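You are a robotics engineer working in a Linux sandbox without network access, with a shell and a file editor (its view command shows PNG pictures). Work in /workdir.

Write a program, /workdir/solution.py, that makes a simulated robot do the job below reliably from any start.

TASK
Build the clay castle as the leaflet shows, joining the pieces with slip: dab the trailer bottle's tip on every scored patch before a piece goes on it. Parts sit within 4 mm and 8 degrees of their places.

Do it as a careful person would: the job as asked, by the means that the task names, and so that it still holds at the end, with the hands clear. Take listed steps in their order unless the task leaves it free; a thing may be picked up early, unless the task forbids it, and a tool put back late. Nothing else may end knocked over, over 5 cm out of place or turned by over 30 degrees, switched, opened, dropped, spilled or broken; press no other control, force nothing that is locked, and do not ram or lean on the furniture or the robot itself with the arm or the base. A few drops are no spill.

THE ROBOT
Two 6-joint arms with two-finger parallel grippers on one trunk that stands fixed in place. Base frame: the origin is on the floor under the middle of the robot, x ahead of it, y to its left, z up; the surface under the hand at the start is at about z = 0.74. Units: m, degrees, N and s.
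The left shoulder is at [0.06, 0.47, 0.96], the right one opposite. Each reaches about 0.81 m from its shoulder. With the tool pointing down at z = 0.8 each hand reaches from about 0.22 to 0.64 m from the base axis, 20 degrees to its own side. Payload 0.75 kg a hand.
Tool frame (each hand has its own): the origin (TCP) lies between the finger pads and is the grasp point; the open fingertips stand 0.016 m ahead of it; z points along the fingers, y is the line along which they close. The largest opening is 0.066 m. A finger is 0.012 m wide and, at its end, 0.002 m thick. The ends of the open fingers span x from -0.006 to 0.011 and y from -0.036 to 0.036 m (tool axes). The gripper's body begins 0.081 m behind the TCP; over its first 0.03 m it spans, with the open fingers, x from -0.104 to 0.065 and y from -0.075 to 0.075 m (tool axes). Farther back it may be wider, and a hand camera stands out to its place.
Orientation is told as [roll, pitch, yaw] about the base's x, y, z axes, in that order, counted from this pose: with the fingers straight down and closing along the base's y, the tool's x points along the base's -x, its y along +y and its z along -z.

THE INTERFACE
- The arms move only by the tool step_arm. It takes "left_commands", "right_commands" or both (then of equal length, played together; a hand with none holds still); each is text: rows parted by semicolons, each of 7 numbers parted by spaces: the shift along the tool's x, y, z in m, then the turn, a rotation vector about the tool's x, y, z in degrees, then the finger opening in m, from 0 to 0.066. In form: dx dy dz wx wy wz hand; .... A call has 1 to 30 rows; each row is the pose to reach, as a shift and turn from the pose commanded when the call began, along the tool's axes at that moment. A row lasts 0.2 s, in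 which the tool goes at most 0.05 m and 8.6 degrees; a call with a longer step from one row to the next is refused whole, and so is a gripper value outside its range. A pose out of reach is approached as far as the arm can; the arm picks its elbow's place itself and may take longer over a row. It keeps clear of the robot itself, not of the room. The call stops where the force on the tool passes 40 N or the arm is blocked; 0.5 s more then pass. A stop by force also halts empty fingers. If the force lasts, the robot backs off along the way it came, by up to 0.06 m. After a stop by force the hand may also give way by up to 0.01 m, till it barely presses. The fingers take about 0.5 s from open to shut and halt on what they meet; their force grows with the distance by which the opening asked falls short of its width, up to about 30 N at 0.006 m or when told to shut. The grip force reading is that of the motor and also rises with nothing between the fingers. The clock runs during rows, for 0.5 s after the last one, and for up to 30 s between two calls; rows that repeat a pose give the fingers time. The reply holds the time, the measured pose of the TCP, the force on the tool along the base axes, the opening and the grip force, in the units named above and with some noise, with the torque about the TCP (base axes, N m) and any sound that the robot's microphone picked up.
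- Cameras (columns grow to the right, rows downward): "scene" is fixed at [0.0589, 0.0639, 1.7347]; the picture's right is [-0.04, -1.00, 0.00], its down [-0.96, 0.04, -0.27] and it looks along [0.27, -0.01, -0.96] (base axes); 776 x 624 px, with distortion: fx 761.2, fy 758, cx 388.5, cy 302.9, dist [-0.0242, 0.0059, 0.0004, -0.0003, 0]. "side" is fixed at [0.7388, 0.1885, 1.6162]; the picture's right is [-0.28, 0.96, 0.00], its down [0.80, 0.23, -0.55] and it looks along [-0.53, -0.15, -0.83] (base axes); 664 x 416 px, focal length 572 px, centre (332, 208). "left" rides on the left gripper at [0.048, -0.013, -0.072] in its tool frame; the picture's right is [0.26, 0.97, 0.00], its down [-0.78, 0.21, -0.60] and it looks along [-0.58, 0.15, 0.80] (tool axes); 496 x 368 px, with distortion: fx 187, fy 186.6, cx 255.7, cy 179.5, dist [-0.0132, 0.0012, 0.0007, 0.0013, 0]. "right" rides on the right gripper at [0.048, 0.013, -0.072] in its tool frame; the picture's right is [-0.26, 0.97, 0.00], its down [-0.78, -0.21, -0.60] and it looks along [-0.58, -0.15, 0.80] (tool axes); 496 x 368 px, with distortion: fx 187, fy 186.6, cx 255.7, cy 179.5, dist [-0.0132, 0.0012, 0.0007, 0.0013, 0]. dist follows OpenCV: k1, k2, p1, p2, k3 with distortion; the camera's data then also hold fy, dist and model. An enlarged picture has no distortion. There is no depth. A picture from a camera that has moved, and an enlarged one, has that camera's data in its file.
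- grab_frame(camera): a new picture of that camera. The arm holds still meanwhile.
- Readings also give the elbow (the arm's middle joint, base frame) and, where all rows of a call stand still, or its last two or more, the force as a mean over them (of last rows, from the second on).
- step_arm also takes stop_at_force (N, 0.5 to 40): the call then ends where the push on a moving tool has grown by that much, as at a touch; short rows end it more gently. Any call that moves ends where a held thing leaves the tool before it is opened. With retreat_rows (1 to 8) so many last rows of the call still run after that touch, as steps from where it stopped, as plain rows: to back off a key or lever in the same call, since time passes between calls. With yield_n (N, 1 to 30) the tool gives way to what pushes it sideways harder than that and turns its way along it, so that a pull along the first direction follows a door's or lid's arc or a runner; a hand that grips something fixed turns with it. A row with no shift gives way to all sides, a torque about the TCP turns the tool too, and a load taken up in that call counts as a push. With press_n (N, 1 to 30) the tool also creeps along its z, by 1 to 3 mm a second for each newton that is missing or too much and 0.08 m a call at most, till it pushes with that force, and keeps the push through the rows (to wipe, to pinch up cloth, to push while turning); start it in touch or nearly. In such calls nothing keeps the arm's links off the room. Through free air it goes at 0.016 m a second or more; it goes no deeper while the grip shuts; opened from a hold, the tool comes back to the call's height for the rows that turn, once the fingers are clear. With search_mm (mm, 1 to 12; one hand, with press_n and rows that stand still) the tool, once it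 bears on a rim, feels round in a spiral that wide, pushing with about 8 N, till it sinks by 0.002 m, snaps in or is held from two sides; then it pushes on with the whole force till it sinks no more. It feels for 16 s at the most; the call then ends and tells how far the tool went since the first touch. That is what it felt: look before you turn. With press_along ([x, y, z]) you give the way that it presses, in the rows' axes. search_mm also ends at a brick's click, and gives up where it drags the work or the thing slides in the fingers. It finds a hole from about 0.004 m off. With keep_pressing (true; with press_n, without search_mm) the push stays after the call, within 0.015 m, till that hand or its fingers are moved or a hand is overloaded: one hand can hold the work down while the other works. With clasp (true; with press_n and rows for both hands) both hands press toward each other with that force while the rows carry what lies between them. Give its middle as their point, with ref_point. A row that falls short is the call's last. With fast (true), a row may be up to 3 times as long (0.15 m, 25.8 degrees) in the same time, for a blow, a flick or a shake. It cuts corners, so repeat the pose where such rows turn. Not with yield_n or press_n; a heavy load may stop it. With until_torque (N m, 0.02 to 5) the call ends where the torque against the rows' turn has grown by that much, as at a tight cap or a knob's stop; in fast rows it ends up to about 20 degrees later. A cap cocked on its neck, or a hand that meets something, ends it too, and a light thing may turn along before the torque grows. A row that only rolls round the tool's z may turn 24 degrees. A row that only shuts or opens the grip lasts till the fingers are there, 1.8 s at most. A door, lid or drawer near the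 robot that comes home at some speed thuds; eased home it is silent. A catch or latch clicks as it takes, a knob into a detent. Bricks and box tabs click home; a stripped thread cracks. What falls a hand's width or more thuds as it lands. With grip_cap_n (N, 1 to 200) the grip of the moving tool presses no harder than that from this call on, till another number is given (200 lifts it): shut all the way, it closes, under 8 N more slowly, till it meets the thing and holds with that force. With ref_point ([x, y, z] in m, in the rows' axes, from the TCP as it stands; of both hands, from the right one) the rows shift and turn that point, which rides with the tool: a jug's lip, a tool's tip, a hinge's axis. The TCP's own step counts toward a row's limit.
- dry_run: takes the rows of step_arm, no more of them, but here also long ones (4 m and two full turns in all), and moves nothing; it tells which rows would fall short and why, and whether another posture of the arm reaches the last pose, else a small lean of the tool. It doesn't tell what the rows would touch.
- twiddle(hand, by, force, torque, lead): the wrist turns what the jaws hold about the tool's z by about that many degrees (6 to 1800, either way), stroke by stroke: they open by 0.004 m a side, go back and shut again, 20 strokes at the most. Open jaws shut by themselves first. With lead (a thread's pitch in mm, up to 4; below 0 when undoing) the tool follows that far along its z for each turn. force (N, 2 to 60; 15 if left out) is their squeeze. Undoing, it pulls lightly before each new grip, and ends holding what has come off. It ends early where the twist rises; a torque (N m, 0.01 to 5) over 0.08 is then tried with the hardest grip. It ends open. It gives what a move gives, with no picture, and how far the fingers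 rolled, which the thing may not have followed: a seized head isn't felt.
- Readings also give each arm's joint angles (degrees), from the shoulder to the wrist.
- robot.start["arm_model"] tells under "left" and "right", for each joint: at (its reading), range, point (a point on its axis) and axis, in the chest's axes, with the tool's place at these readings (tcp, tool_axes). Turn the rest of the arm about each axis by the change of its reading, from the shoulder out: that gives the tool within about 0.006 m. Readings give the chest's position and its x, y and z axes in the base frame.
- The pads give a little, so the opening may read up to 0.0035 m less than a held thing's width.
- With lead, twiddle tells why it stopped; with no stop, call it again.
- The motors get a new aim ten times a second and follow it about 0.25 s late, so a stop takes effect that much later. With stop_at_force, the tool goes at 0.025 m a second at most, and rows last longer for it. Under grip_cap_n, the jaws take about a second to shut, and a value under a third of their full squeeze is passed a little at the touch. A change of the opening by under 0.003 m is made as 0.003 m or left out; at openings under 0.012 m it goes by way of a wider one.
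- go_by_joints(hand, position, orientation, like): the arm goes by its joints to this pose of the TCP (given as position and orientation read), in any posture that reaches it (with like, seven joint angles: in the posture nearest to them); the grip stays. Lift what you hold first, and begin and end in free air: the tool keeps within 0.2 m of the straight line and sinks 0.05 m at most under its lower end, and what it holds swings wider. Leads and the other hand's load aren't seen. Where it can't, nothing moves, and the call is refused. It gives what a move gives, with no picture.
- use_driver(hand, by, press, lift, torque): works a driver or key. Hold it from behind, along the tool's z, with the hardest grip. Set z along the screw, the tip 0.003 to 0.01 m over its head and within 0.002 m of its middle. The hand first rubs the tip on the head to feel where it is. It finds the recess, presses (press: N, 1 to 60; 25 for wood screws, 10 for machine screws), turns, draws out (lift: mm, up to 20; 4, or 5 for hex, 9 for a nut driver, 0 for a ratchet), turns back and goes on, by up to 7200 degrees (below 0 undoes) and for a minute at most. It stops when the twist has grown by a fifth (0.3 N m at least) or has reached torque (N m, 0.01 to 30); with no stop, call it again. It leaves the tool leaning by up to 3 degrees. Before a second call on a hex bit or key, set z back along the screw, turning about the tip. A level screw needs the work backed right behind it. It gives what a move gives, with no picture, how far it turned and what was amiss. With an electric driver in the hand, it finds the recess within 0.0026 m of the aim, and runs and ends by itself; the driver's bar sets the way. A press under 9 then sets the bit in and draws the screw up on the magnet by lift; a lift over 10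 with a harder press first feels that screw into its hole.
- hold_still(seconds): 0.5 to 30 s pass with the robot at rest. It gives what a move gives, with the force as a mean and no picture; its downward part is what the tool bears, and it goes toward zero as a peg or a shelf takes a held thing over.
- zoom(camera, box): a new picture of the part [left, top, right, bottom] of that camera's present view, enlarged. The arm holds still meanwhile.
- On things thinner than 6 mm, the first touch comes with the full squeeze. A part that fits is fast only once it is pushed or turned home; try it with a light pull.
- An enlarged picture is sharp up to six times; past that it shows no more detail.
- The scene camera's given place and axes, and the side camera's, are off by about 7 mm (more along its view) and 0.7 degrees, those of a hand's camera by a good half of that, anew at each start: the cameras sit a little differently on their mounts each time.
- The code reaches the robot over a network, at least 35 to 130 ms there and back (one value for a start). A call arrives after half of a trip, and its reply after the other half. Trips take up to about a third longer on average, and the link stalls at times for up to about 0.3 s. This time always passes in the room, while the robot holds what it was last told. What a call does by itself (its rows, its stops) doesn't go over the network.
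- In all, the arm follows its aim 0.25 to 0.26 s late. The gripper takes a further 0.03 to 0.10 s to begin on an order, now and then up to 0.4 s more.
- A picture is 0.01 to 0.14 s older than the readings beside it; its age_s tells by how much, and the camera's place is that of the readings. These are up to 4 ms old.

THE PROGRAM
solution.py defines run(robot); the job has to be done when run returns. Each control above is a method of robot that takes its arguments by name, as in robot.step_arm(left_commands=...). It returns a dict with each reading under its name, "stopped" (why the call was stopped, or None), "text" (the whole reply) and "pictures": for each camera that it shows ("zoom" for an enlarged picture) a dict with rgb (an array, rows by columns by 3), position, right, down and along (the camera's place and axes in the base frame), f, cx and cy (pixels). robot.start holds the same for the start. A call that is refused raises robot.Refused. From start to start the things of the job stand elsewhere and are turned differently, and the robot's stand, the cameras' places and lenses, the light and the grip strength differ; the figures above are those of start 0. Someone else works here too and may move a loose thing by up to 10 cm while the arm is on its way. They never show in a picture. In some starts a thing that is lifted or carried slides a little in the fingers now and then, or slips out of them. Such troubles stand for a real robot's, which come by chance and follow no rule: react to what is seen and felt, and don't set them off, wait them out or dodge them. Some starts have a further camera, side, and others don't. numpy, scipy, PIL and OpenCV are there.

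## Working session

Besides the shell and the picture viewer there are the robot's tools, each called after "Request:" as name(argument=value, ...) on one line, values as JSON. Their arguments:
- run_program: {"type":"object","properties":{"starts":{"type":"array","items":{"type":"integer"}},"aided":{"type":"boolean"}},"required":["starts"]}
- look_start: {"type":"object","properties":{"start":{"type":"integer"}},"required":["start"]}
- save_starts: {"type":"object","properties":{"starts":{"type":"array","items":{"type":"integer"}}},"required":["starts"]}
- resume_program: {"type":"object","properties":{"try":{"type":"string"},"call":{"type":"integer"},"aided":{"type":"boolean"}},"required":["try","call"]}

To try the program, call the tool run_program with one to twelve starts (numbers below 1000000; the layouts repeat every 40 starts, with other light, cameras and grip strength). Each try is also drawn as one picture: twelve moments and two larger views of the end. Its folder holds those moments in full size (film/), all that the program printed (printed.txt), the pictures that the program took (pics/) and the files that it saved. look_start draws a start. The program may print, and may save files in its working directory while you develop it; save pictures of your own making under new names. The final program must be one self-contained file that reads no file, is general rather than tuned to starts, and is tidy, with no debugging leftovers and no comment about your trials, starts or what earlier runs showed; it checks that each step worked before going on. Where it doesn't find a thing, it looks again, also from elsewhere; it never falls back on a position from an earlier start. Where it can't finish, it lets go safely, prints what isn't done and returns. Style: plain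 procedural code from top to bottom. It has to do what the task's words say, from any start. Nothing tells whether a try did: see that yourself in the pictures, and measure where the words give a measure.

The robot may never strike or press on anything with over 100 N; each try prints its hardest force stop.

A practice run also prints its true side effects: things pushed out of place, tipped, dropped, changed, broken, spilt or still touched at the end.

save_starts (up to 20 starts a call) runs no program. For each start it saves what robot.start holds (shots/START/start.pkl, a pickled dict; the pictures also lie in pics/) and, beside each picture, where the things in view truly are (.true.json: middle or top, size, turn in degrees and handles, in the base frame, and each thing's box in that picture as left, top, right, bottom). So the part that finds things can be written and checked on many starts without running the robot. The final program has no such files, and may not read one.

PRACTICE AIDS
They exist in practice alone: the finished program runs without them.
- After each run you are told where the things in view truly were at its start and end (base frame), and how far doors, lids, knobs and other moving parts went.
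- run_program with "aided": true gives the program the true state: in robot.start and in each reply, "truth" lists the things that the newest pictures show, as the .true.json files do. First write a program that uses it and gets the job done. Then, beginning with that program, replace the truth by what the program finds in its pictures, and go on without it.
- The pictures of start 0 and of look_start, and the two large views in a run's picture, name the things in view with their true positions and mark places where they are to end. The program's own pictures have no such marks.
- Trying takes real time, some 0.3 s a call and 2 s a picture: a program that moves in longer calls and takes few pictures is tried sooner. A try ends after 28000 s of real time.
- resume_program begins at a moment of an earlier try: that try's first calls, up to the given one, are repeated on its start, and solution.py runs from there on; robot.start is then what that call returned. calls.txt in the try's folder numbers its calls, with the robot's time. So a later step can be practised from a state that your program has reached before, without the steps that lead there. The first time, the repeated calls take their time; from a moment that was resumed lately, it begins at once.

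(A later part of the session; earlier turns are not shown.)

View /tmp/a.png

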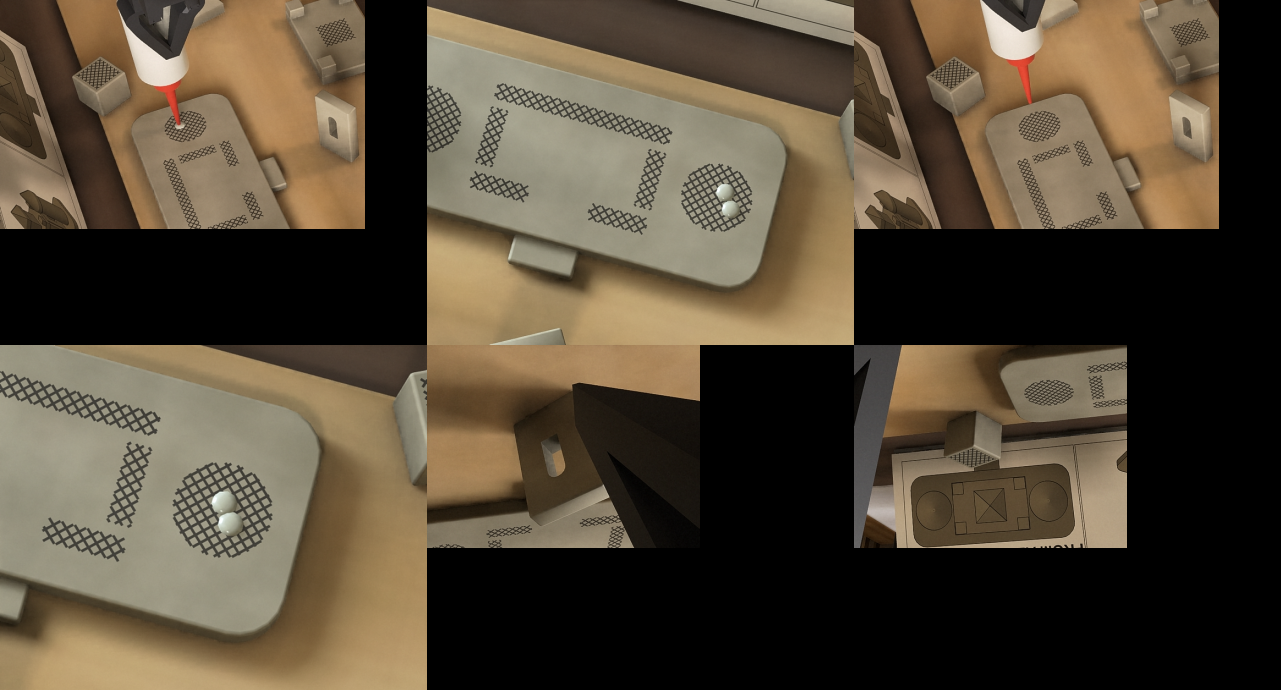

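```bash
cd /workdir; ls -la . dev; wc -l dev/*.py
```

```text
.:
total 196
drwxr-xr-x  7 agent agent   4096 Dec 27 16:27 .
drwxr-xr-x 22 root  root    4096 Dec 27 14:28 ..
drwxr-xr-x  2 agent agent   4096 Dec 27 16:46 dev
-rw-r--r--  1 agent agent    685 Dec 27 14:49 mont.py
drwxr-xr-x  2 agent agent   4096 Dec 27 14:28 pics
drwxr-xr-x 55 agent agent   4096 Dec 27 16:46 runs
drwxr-xr-x 42 agent agent   4096 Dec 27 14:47 shots
-rw-r--r--  1 agent agent    653 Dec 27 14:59 show.py
-rw-r--r--  1 agent agent  43853 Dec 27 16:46 solution.py
drwxr-xr-x  3 agent agent   4096 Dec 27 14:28 start0
-rw-r--r--  1 agent agent 106630 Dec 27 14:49 truth_all.json

dev:
total 1372
drwxr-xr-x 2 agent agent    4096 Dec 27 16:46 .
drwxr-xr-x 7 agent agent    4096 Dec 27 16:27 ..
-rw-r--r-- 1 agent agent 1264531 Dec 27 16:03 cams.pkl
-rw-r--r-- 1 agent agent     733 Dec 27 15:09 data.py
-rw-r--r-- 1 agent agent    1917 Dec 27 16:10 dbg.py
-rw-r--r-- 1 agent agent     843 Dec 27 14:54 e1.py
-rw-r--r-- 1 agent agent    2315 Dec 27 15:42 e10.py
-rw-r--r-- 1 agent agent    1334 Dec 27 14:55 e2.py
-rw-r--r-- 1 agent agent    1468 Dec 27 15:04 e3.py
-rw-r--r-- 1 agent agent    2853 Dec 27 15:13 e4.py
-rw-r--r-- 1 agent agent    1260 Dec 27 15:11 e5.py
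-rw-r--r-- 1 agent agent    2075 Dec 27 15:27 e6.py
-rw-r--r-- 1 agent agent    1575 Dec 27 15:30 e7.py
-rw-r--r-- 1 agent agent    2758 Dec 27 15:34 e8.py
-rw-r--r-- 1 agent agent     914 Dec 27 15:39 e9.py
-rw-r--r-- 1 agent agent    4136 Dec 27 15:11 k0.py
-rw-r--r-- 1 agent agent    8705 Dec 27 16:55 p1_shapes.py
-rw-r--r-- 1 agent agent   13358 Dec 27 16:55 p2_vision.py
-rw-r--r-- 1 agent agent   13031 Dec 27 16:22 p3_survey.py
-rw-r--r-- 1 agent agent    8374 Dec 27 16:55 p4_arm.py
-rw-r--r-- 1 agent agent    4854 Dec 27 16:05 refine.py
-rw-r--r-- 1 agent agent    1128 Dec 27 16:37 x1.py
-rw-r--r-- 1 agent agent    1356 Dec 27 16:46 x2.py
   15 dev/data.py
   31 dev/dbg.py
   20 dev/e1.py
   45 dev/e10.py
   28 dev/e2.py
   28 dev/e3.py
   49 dev/e4.py
   24 dev/e5.py
   42 dev/e6.py
   35 dev/e7.py
   50 dev/e8.py
   21 dev/e9.py
   88 dev/k0.py
  219 dev/p1_shapes.py
  252 dev/p2_vision.py
  245 dev/p3_survey.py
  175 dev/p4_arm.py
   73 dev/refine.py
   15 dev/x1.py
   18 dev/x2.py
 1473 total
```

```bash
cd /workdir; cat dev/p1_shapes.py dev/p2_vision.py
```

```text
"""Build the clay castle: find the pieces, dab slip on every scored patch, set each piece on it.

Every thing is a known solid whose edges are fitted to the pictures. The scene camera lays out
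the table; the hand cameras correct the soft arms and guide each grip, dab and placing.
"""
import itertools
from types import SimpleNamespace as Record

import cv2
import numpy as np
from scipy.spatial import ConvexHull
from scipy.spatial.transform import Rotation

cv2.setNumThreads(1)
RNG = np.random.default_rng(0)
DEG = np.pi / 180
MM = 0.001
UP = np.array([0.0, 0.0, 1.0])
TABLE_Z = 0.739
BOARD_Z = 0.748


class Trouble(Exception):
    """A step did not work as planned."""


# ---------------------------------------------------------------- poses

def pose(rotation=None, place=(0, 0, 0)):
    T = np.eye(4)
    if rotation is not None:
        T[:3, :3] = rotation
    T[:3, 3] = place
    return T


def inverse(T):
    return pose(T[:3, :3].T, -T[:3, :3].T @ T[:3, 3])


def apply(T, points):
    return np.asarray(points) @ T[:3, :3].T + T[:3, 3]


def shifted(T, shift):
    return pose(T[:3, :3], T[:3, 3] + shift)


def rot_x(a):
    return np.array([[1, 0, 0], [0, np.cos(a), -np.sin(a)], [0, np.sin(a), np.cos(a)]])


def rot_y(a):
    return np.array([[np.cos(a), 0, np.sin(a)], [0, 1, 0], [-np.sin(a), 0, np.cos(a)]])


def rot_z(a):
    return np.array([[np.cos(a), -np.sin(a), 0], [np.sin(a), np.cos(a), 0], [0, 0, 1]])


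def rot_about(vector):
    return cv2.Rodrigues(np.asarray(vector, float))[0]


def rot_vector(R):
    return Rotation.from_matrix(R).as_rotvec()


def rot_between(a, b):
    """The smallest turn that takes direction a to direction b."""
    axis = np.cross(a, b)
    return rot_about(axis / max(np.linalg.norm(axis), 1e-12) * np.arctan2(np.linalg.norm(axis), a @ b))


def twisted(T, twist, pivot):
    """T shifted by twist[:3] and turned by twist[3:] about the pivot."""
    R = rot_about(twist[3:])
    return pose(R @ T[:3, :3], R @ (T[:3, 3] - pivot) + pivot + twist[:3])


def twist_between(A, B):
    return np.r_[B[:3, 3] - A[:3, 3], rot_vector(B[:3, :3] @ A[:3, :3].T)]


def spread(shift_mm, turn_deg, axes=np.eye(3)):
    """Standard deviations of a twist along and about the given axes, as a 6 x 6 factor."""
    A = np.zeros((6, 6))
    A[:3, :3] = axes * (np.asarray(shift_mm) * MM)
    A[3:, 3:] = axes * (np.asarray(turn_deg) * DEG)
    return A


def tilt_of(T):
    return np.arccos(np.clip(T[2, 2], -1, 1))


# ---------------------------------------------------------------- solids (sizes in mm, origin under the middle)

def convex(points_mm):
    """A convex part: its corners, face planes, edges with the two faces that meet there, and dots along these."""
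    V = np.asarray(points_mm, float) * MM
    hull = ConvexHull(V)
    equations = hull.equations
    ends, faces = [], []
    for i, (triangle, neighbours) in enumerate(zip(hull.simplices, hull.neighbors)):
        for k, j in enumerate(neighbours):
            if j > i and equations[i, :3] @ equations[j, :3] < 0.9999:
                ends.append(V[np.delete(triangle, k)])
                faces.append(equations[[i, j]])
    faces = np.array(faces)
    planes = equations[np.unique(np.round(equations, 4) + 0.0, axis=0, return_index=True)[1]]
    middle = (V.min(0) + V.max(0)) / 2
    dots = [np.linspace(a, b, int(min(np.linalg.norm(b - a) / (7 * MM), 20)) + 2)[1:-1] for a, b in ends]
    return Record(corners=V, planes=planes, ends=np.array(ends), faces=faces, middle=middle, dots=np.vstack([V] + dots),
                  sharp=(faces[:, 0, :3] * faces[:, 1, :3]).sum(1) < 0.8,
                  radius=np.linalg.norm(V - middle, axis=1).max())


def block(xs, ys, zs):
    return convex(list(itertools.product(xs, ys, zs)))


def lathed(profile, sides=24):
    angles = np.arange(sides) * 2 * np.pi / sides
    return convex([(r * np.cos(a), r * np.sin(a), z) for r, z in profile for a in angles])


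def arch(x, half, foot, top):
    """The outline (x, z) of a round-topped opening."""
    bow = [(x + half * np.cos(a), top - half + half * np.sin(a)) for a in np.linspace(0, np.pi, 7)]
    return np.array([(x + half, foot)] + bow + [(x - half, foot)])


def solid(parts, openings=(), scored=(), turns=0):
    """openings pierce a wall; scored lists patches as (x, y, z, half x, half y); turns is the
    number of like positions in a full turn, 0 for a round thing."""
    ends, faces, sharp = [p.ends for p in parts], [p.faces for p in parts], [p.sharp for p in parts]
    for outline, side in itertools.product(openings, (-1, 1)):
        line = np.c_[outline[:, 0], np.full(len(outline), 4.8 * side), outline[:, 1]] * MM
        ends.append(np.stack([line, np.roll(line, 1, 0)], 1))
        faces.append(np.tile([0, side, 0, -4.8 * MM], (len(line), 2, 1)))
        sharp.append(np.ones(len(line), bool))
    corners = np.vstack([p.corners for p in parts])
    pierced = np.arange(sum(len(e) for e in ends)) >= sum(len(p.ends) for p in parts)
    middle = (corners.min(0) + corners.max(0)) / 2
    return Record(parts=parts, ends=np.vstack(ends), faces=np.vstack(faces), sharp=np.concatenate(sharp),
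                  corners=corners, pierced=pierced, middle=middle,
                  radius=np.linalg.norm(corners - middle, axis=1).max(),
                  height=corners[:, 2].max(), openings=openings, turns=turns,
                  scored=np.array(scored, float).reshape(-1, 5) * MM)


def floor_plate():
    outline = [(sx * (79 + 15.6 * np.cos(a)), sy * (24.1 + 15.6 * np.sin(a)))
               for sx in (-1, 1) for sy in (-1, 1) for a in np.linspace(0, np.pi / 2, 5)]
    return convex([(x, y, z) for x, y in outline for z in (0, 9.2)])


def wall(half_length):
    return [block((-half_length, half_length), (-4.8, 4.8), (0, 54.8))]


def bottle(z):
    return [lathed([(15, z + 56), (19.2, z + 61), (19.2, z + 133.4), (16.1, z + 137.7)]),
            lathed([(11, z + 44), (11, z + 56)], 16), lathed([(1, z), (5, z + 44)], 12)]


def finger(side):
    def level(z, xs, ys):
        return [(x, side * y, z) for x in xs for y in ys]

    waist = level(-28, (-17.4, 16.6), (4, 20.9))
    return [convex(level(16, (-2.4, 7.7), (0, 1.45)) + waist),
            convex(waist + level(-55, (-32, 28), (5, 26)) + level(-81, (-32, 28), (5, 26)))]


SHAPES = {
    "floor": solid([floor_plate(), block((-14.6, 14.6), (-52.5, -39), (0, 5))], turns=1,
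                   scored=[(0, 22, 10, 41, 4), (-37, 0, 10, 4, 14), (37, 0, 10, 4, 14), (-27.7, -22, 10, 13.5, 4),
                           (27.7, -22, 10, 13.5, 4), (-68.3, 0, 10, 12, 12), (68.3, 0, 10, 12, 12)]),
    "window wall": solid(wall(41.7), [arch(-17, 6.4, 20, 41.8), arch(17, 6.4, 20, 41.8)], [(0, 0, 55, 39, 3.5)], 2),
    "gate wall": solid(wall(41.7), [arch(0, 12, 0, 36)], [(0, 0, 55, 39, 3.5)], 2),
    "short wall": solid(wall(15.7), [arch(0, 3.9, 19.5, 41.4)], turns=2),
    "roof": solid([block((-43.7, 43.7), (-28.8, 28.8), (0, 8.7))]
                  + [block((31 * sx, 43.4 * sx), (15.8 * sy, 28.4 * sy), (8.7, 18.3))
                     for sx in (-1, 1) for sy in (-1, 1)], scored=[(0, 0, 9, 12, 12)], turns=2),
    "turret": solid([block((-14.7, 14.7), (-14.7, 14.7), (0, 27.8))], scored=[(0, 0, 28, 12, 12)], turns=4),
    "spire": solid([convex([(r * sx, r * sy, z) for r, z in ((18, 0), (18, 10), (0.6, 34))
                            for sx in (-1, 1) for sy in (-1, 1)])], turns=4),
    "tower": solid([lathed([(17.9, 0), (17.9, 69.5)])], scored=[(0, 0, 70, 11, 11)]),
    "cone": solid([lathed([(22.1, 0), (22.1, 9.4), (1.2, 40.6)])]),
    "bottle": solid(bottle(0)),
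    "stand": solid([lathed([(32.2, 0), (24.6, 76.2)])]),
    "bottle in stand": solid([lathed([(32.2, 0), (24.6, 76.2)])] + bottle(12)[:1]),
    "leaflet": solid([convex([(x, y + d, z) for x in (-210, 210) for y, z in ((0, 0), (134, 265)) for d in (0, 4)])]),
    "platform": solid([block((-300, 180), (-800, 800), (600, 840))]),
    "table": solid([block((0, 1000), (-900, 900), (600, 739))]),
    "finger 1": solid(finger(1)),
    "finger -1": solid(finger(-1)),
    "palm": solid([block((-42, 42), (-80, 80), (-118, -76)), block((35, 73), (-33, 33), (-110, -64)),
                   block((-121, -30), (-29, 29), (-145, -88)), block((-40, 40), (-45, 45), (-250, -110))]),
    "board": solid([block((-330, 330), (-117.4, 117.4), (0, 8))], turns=2),
}


def body(kind, T):
    return Record(kind=kind, shape=SHAPES[kind], T=T, flat=True, known=False, doubt=None)


def middle_of(thing):
    return apply(thing.T, thing.shape.middle)


def without(things, *left_out):
    return [t for t in things if not any(t is other for other in left_out)]


PLATFORM = body("platform", np.eye(4))
TABLE = body("table", np.eye(4))


# ---------------------------------------------------------------- pictures

def make_view(rgb, T, f, cx, cy):
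    """An undistorted picture with its camera (T: right, down, along, place) and what rides with that camera."""
    return Record(rgb=rgb, T=T, f=f, centre=np.array([cx, cy]), size=np.array(rgb.shape[1::-1]),
                  channels=None, maps={}, riders=[])


def view_of(picture):
    rgb = picture["rgb"]
    f, cx, cy = picture["f"], picture["cx"], picture["cy"]
    if picture.get("dist") is not None:
        lens = np.array([[f, 0, cx], [0, picture.get("fy", f), cy], [0, 0, 1]])
        ideal = np.array([[f, 0, cx], [0, f, cy], [0, 0, 1]])
        grid = cv2.initUndistortRectifyMap(lens, np.asarray(picture["dist"], float), None, ideal,
                                           rgb.shape[1::-1], cv2.CV_32FC1)
        rgb = cv2.remap(rgb, *grid, cv2.INTER_CUBIC, borderMode=cv2.BORDER_REPLICATE)
    axes = Rotation.from_matrix(np.c_[picture["right"], picture["down"], picture["along"]]).as_matrix()
    return make_view(rgb, pose(axes, picture["position"]), f, cx - 0.5, cy - 0.5)


def project(view, points):
    local = (np.asarray(points) - view.T[:3, 3]) @ view.T[:3, :3]
    return view.f * local[..., :2] / np.maximum(local[..., 2:], 1e-3) + view.centre


def onto_level(view, pixels, z):
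    """Where the rays through these pixels meet the level z."""
    flat = (np.asarray(pixels, float) - view.centre) / view.f
    rays = np.concatenate([flat, np.ones_like(flat[..., :1])], -1) @ view.T[:3, :3].T
    return view.T[:3, 3] + rays * ((z - view.T[2, 3]) / rays[..., 2:])


def cropped(view, point, radius, pixel):
    """The part of a view within radius of a point, resampled to pixels of that size there."""
    depth = (point - view.T[:3, 3]) @ view.T[:3, 2]
    scale = depth / pixel / view.f
    half = int(radius / pixel)
    offset = half - scale * project(view, point)
    reach = int(half / scale) + 4
    x0, y0 = np.clip(project(view, point).astype(int) - reach, 0, view.size - 1)
    part = view.rgb[y0:y0 + 2 * reach, x0:x0 + 2 * reach]
    if scale < 0.8:
        part = cv2.GaussianBlur(part, (0, 0), 0.35 / scale)
    warp = np.c_[np.eye(2) * scale, offset + scale * np.array([x0, y0])]
    rgb = cv2.warpAffine(part, warp, (2 * half, 2 * half), borderMode=cv2.BORDER_REPLICATE)
    return make_view(rgb, view.T, view.f * scale, *(view.centre * scale + offset))


def channels(view):
    """Brightness (thin dark score lines closed over) and two colour ratios, all logarithmic."""
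    if view.channels is None:
        light = np.log(view.rgb.astype(np.float32) + 10)
        red, green, blue = light.transpose(2, 0, 1)
        bright = cv2.morphologyEx((red + green + blue) / 3, cv2.MORPH_CLOSE, np.ones((3, 3), np.uint8))
        view.channels = np.dstack([cv2.GaussianBlur(bright, (0, 0), 0.6),
                                   cv2.GaussianBlur(3.0 * (green - red), (0, 0), 0.9),
                                   cv2.GaussianBlur(1.5 * (blue - green), (0, 0), 0.9)])
    return view.channels


def edge_maps(view, blur):
    """For eight directions of the normal, how surely an edge passes near each pixel (0 to 1)."""
    if 0 not in view.maps:
        gx = cv2.Sobel(channels(view), -1, 1, 0, scale=1 / 8)
        gy = cv2.Sobel(channels(view), -1, 0, 1, scale=1 / 8)
        a, b, total = (cv2.GaussianBlur(m.sum(2), (0, 0), 0.8) for m in (gx * gx - gy * gy, 2 * gx * gy,
                                                                       gx * gx + gy * gy))
        noise = 0.03 ** 2 + cv2.GaussianBlur(total, (0, 0), 3.0)
        view.maps[0] = [np.maximum(a * np.float32(np.cos(t)) + b * np.float32(np.sin(t)) - 0.5 * total, 0)
                        * 2 / (total + 0.6 * noise) for t in np.arange(8) * np.pi / 4]
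    if blur not in view.maps:
        disc = cv2.getStructuringElement(cv2.MORPH_ELLIPSE, (2 * int(blur / 2) + 1,) * 2)
        maps = np.array([cv2.GaussianBlur(cv2.dilate(m, disc), (0, 0), blur / 2) for m in view.maps[0]])
        maps[:, [0, -1]] = maps[:, :, [0, -1]] = 0.1
        view.maps[blur] = maps
    return view.maps[blur]


def look_up(maps, layer, x, y):
    height, width = maps.shape[1:]
    x = np.clip(x + 0.5, 0, width - 1).astype(np.int32)
    y = np.clip(y + 0.5, 0, height - 1).astype(np.int32)
    return maps.ravel()[(layer * height + y) * width + x]


# ---------------------------------------------------------------- fitting solids to pictures

def hidden(eye, points, things, margin=-0.3 * MM):
    """Which points lie behind or in these things, grown by the margin."""
    result = np.zeros(len(points), bool)
    for thing in things:
        back = inverse(thing.T)
        start, local = apply(back, eye), apply(back, points)
        rays = local - start
        lengths = (rays * rays).sum(1)
        for part in thing.shape.parts:
            along = np.clip(rays @ (part.middle - start) / lengths, 0, 1)
            miss = start + along[:, None] * rays - part.middle
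            near = np.flatnonzero((miss * miss).sum(1) < (part.radius + abs(margin)) ** 2)
            if len(near):
                at_eye = part.planes[:, :3] @ start + part.planes[:, 3] - margin
                slope = rays[near] @ part.planes[:, :3].T + 1e-12
                cut = -at_eye / slope
                enter = np.where(slope < 0, cut, 0).max(1)
                leave = np.where(slope > 0, cut, 1).min(1)
                result[near[np.maximum(enter, 0) < np.minimum(leave, 1)]] = True
    return result


def edge_points(view, thing, step, others=(), screens=(), plain=False):
    """Points about step pixels apart on the thing's visible edges, with the edges' normals in the picture.

    plain leaves out the openings and takes nothing as hidden but what faces away."""
    shape, eye = thing.shape, view.T[:3, 3]
    facing = shape.faces @ np.r_[apply(inverse(thing.T), eye), 1] > 0
    drawn = (facing[:, 0] != facing[:, 1]) | (facing[:, 0] & shape.sharp)
    ends = apply(thing.T, shape.ends[drawn & ~(shape.pierced & (plain or not thing.known))])
    depth = np.maximum((ends.mean(1) - eye) @ view.T[:3, 2], 0.04)
    sight = ends.mean(1) - eye
    across = np.cross(ends[:, 1] - ends[:, 0], sight / np.linalg.norm(sight, axis=1)[:, None])
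    run = np.r_[0, np.cumsum(np.minimum(np.linalg.norm(across, axis=1) * view.f / depth, 2000))]
    marks = np.arange(step / 2, run[-1], step)
    edge = np.searchsorted(run, marks) - 1
    tangents = ends[edge, 1] - ends[edge, 0]
    points = ends[edge, 0] + tangents * ((marks - run[edge]) / np.diff(run)[edge])[:, None]
    pixels = project(view, points)
    keep = ((pixels > 4) & (pixels < view.size - 5)).all(1) & ((points - eye) @ view.T[:3, 2] > 0.02)
    if not plain:
        keep[keep] = ~hidden(eye, points[keep], [thing] + [t for t in others if t is not thing])
        keep[keep] = ~hidden(eye, points[keep], screens, 1.2 * MM)
    points, pixels = points[keep], pixels[keep]
    way = project(view, points + 1e-3 * tangents[keep]) - pixels
    normals = way[:, ::-1] * [1, -1] / np.maximum(np.linalg.norm(way, axis=1), 1e-12)[:, None]
    return points, pixels, normals


def direction_layer(normals):
    return np.round(np.arctan2(normals[:, 1], normals[:, 0]) * 8 / np.pi).astype(np.int32) % 8


def pixel_flow(view, points, pivot):
    """How the points' pixels move with a twist about the pivot (n x 2 x 6)."""
    local = (points - view.T[:3, 3]) @ view.T[:3, :3]
    rows = view.T[:3, :2].T - (local[:, :2] / local[:, 2:])[:, :, None] * view.T[:3, 2]
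    rows *= (view.f / local[:, 2])[:, None, None]
    return np.concatenate([rows, np.cross((points - pivot)[:, None], rows)], 2)


def search(view, pixels, normals, flow):
    """Random search for the deviation (in standard deviations) that puts most points on edges."""
    flow = flow.astype(np.float32)
    layer = direction_layer(normals)
    gains, axes = np.linalg.eigh(np.einsum("nik,nil->kl", flow, flow) / len(flow))
    gains = np.sqrt(np.maximum(gains, 1e-9))
    cells = np.prod(np.maximum(gains / 1.2, 1))
    trials = RNG.standard_normal((int(np.clip(60 * cells, 300, 5000)), flow.shape[2])) * 1.3
    trials[0] = 0
    for blur, jitter in ((4, 3.0), (4, 1.5), (2, 0.9), (2, 0.5), (1, 0)):
        if blur > 2 and gains.max() < 1.5:
            continue
        z = trials.astype(np.float32)
        score = look_up(edge_maps(view, blur), layer, pixels[:, 0] + z @ flow[:, 0].T,
                        pixels[:, 1] + z @ flow[:, 1].T).mean(1) - 0.004 * (z * z).sum(1)
        best = trials[np.argsort(-score)[:25]]
        steps = RNG.standard_normal((400, len(gains))) * np.minimum(jitter / gains, 0.6) @ axes.T
        trials = np.vstack([best, np.repeat(best, 16, 0) + steps])
    return best[0]


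def nearest_edges(view, pixels, normals, reach):
    """For each point the offset along its normal to the likeliest edge, and how clear that edge is."""
    offsets = np.arange(-reach - 1.5, reach + 1.6, 0.5, dtype=np.float32)
    line = (pixels[:, None] + offsets[:, None] * normals[:, None]).astype(np.float32)
    side = (normals[:, None, ::-1] * [1.3, -1.3]).astype(np.float32)
    profile = sum(cv2.remap(channels(view), line + k * side, None, cv2.INTER_LINEAR,
                            borderMode=cv2.BORDER_REPLICATE) for k in (-1, 0, 1)) / 3
    slope = np.linalg.norm(profile[:, 2:] - profile[:, :-2], axis=2)
    left, mid, right = slope[:, :-2], slope[:, 1:-1], slope[:, 2:]
    clear = mid ** 2 / (mid ** 2 + 0.035 ** 2) * ((mid >= left) & (mid > right))
    liking = clear * np.sqrt(mid / (slope.max(1, keepdims=True) + 1e-6))
    pick = np.arange(len(pixels)), (liking * np.exp(-0.5 * (offsets[2:-2] / (0.7 * reach)) ** 2)).argmax(1)
    bend = np.minimum(left[pick] - 2 * mid[pick] + right[pick], -1e-6)
    return offsets[2:-2][pick[1]] + np.clip(0.25 * (left[pick] - right[pick]) / bend, -0.3, 0.3), clear[pick]


def freedom(things, factor, pivot=None):
    """Things that may be off together by a twist with this spread; things=None stands for the camera."""
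    return Record(things=things, factor=factor, z=np.zeros(factor.shape[1]),
                  pivot=middle_of(things[0]) if pivot is None else pivot, covariance=None)


def fit(view, things, freedoms, screens=(), others=(), step=4.0, wide=True):
    """Move the camera and things within their freedoms till the things' edges lie on the picture's.

    screens and others only hide. Each thing gets seen (number of visible edge points) and
    match (the share of them that lie on an edge); each freedom gets its remaining covariance."""
    solids = list(things) + list(others)
    screens = list(screens) + without(view.riders, *things)
    movers = [[view] + view.riders if f.things is None else f.things for f in freedoms]
    origins = [[t.T for t in group] for group in movers]
    spans = np.cumsum([0] + [len(f.z) for f in freedoms])

    def place():
        for f, group, origin in zip(freedoms, movers, origins):
            for thing, T in zip(group, origin):
                thing.T = twisted(T, f.factor @ f.z, f.pivot)

    def gather(chosen):
        found = [edge_points(view, t, step, solids, screens) for t in chosen]
        owner = np.concatenate([np.full(len(p[0]), i) for i, p in enumerate(found)])
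        return owner, *(np.vstack(a) for a in zip(*found))

    def flow_of(f, chosen, owner, points):
        moved = [f.things is None or any(t is m for m in f.things) for t in chosen]
        sign = -1.0 if f.things is None else 1.0
        return sign * np.array(moved)[owner, None, None] * (pixel_flow(view, points, f.pivot) @ f.factor)

    for f in freedoms if wide else ():
        chosen = things if f.things is None else f.things
        owner, points, pixels, normals = gather(chosen)
        if len(points) >= 12:
            some = RNG.permutation(len(points))[:300]
            f.z = search(view, pixels[some], normals[some], flow_of(f, chosen, owner[some], points[some]))
            place()
    information = np.eye(spans[-1])
    for reach in (3.0, 2.5, 2.0, 1.5):
        owner, points, pixels, normals = gather(things)
        counts = np.bincount(owner, minlength=len(things))
        on_edge = np.zeros(len(points))
        if len(points) < 8:
            break
        offset, clear = nearest_edges(view, pixels, normals, reach)
        J = np.einsum("ni,nik->nk", normals, np.concatenate([flow_of(f, things, owner, points) for f in freedoms], 2))
        z, change = np.concatenate([f.z for f in freedoms]), np.zeros(spans[-1])
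        trust = clear / 0.7 ** 2 / np.sqrt(1 + counts[owner] / 30)
        for _ in range(4):
            weight = trust / (1 + ((offset - J @ change) / (0.4 * reach)) ** 2) ** 2
            information = np.eye(len(z)) + J.T @ (J * weight[:, None])
            change = np.linalg.solve(information, J.T @ (weight * offset) - z)
        for f, a, b in zip(freedoms, spans, spans[1:]):
            f.z = (z + change)[a:b]
        place()
        on_edge = (np.abs(offset - J @ change) < 1.0) * np.minimum(clear / 0.6, 1)
    covariance = np.linalg.inv(information)
    for f, a, b in zip(freedoms, spans, spans[1:]):
        f.covariance = f.factor @ covariance[a:b, a:b] @ f.factor.T
    for i, thing in enumerate(things):
        thing.seen, thing.match = counts[i], on_edge[owner == i].sum() / max(counts[i], 1)
    return on_edge.mean() if len(on_edge) else 0.0
```

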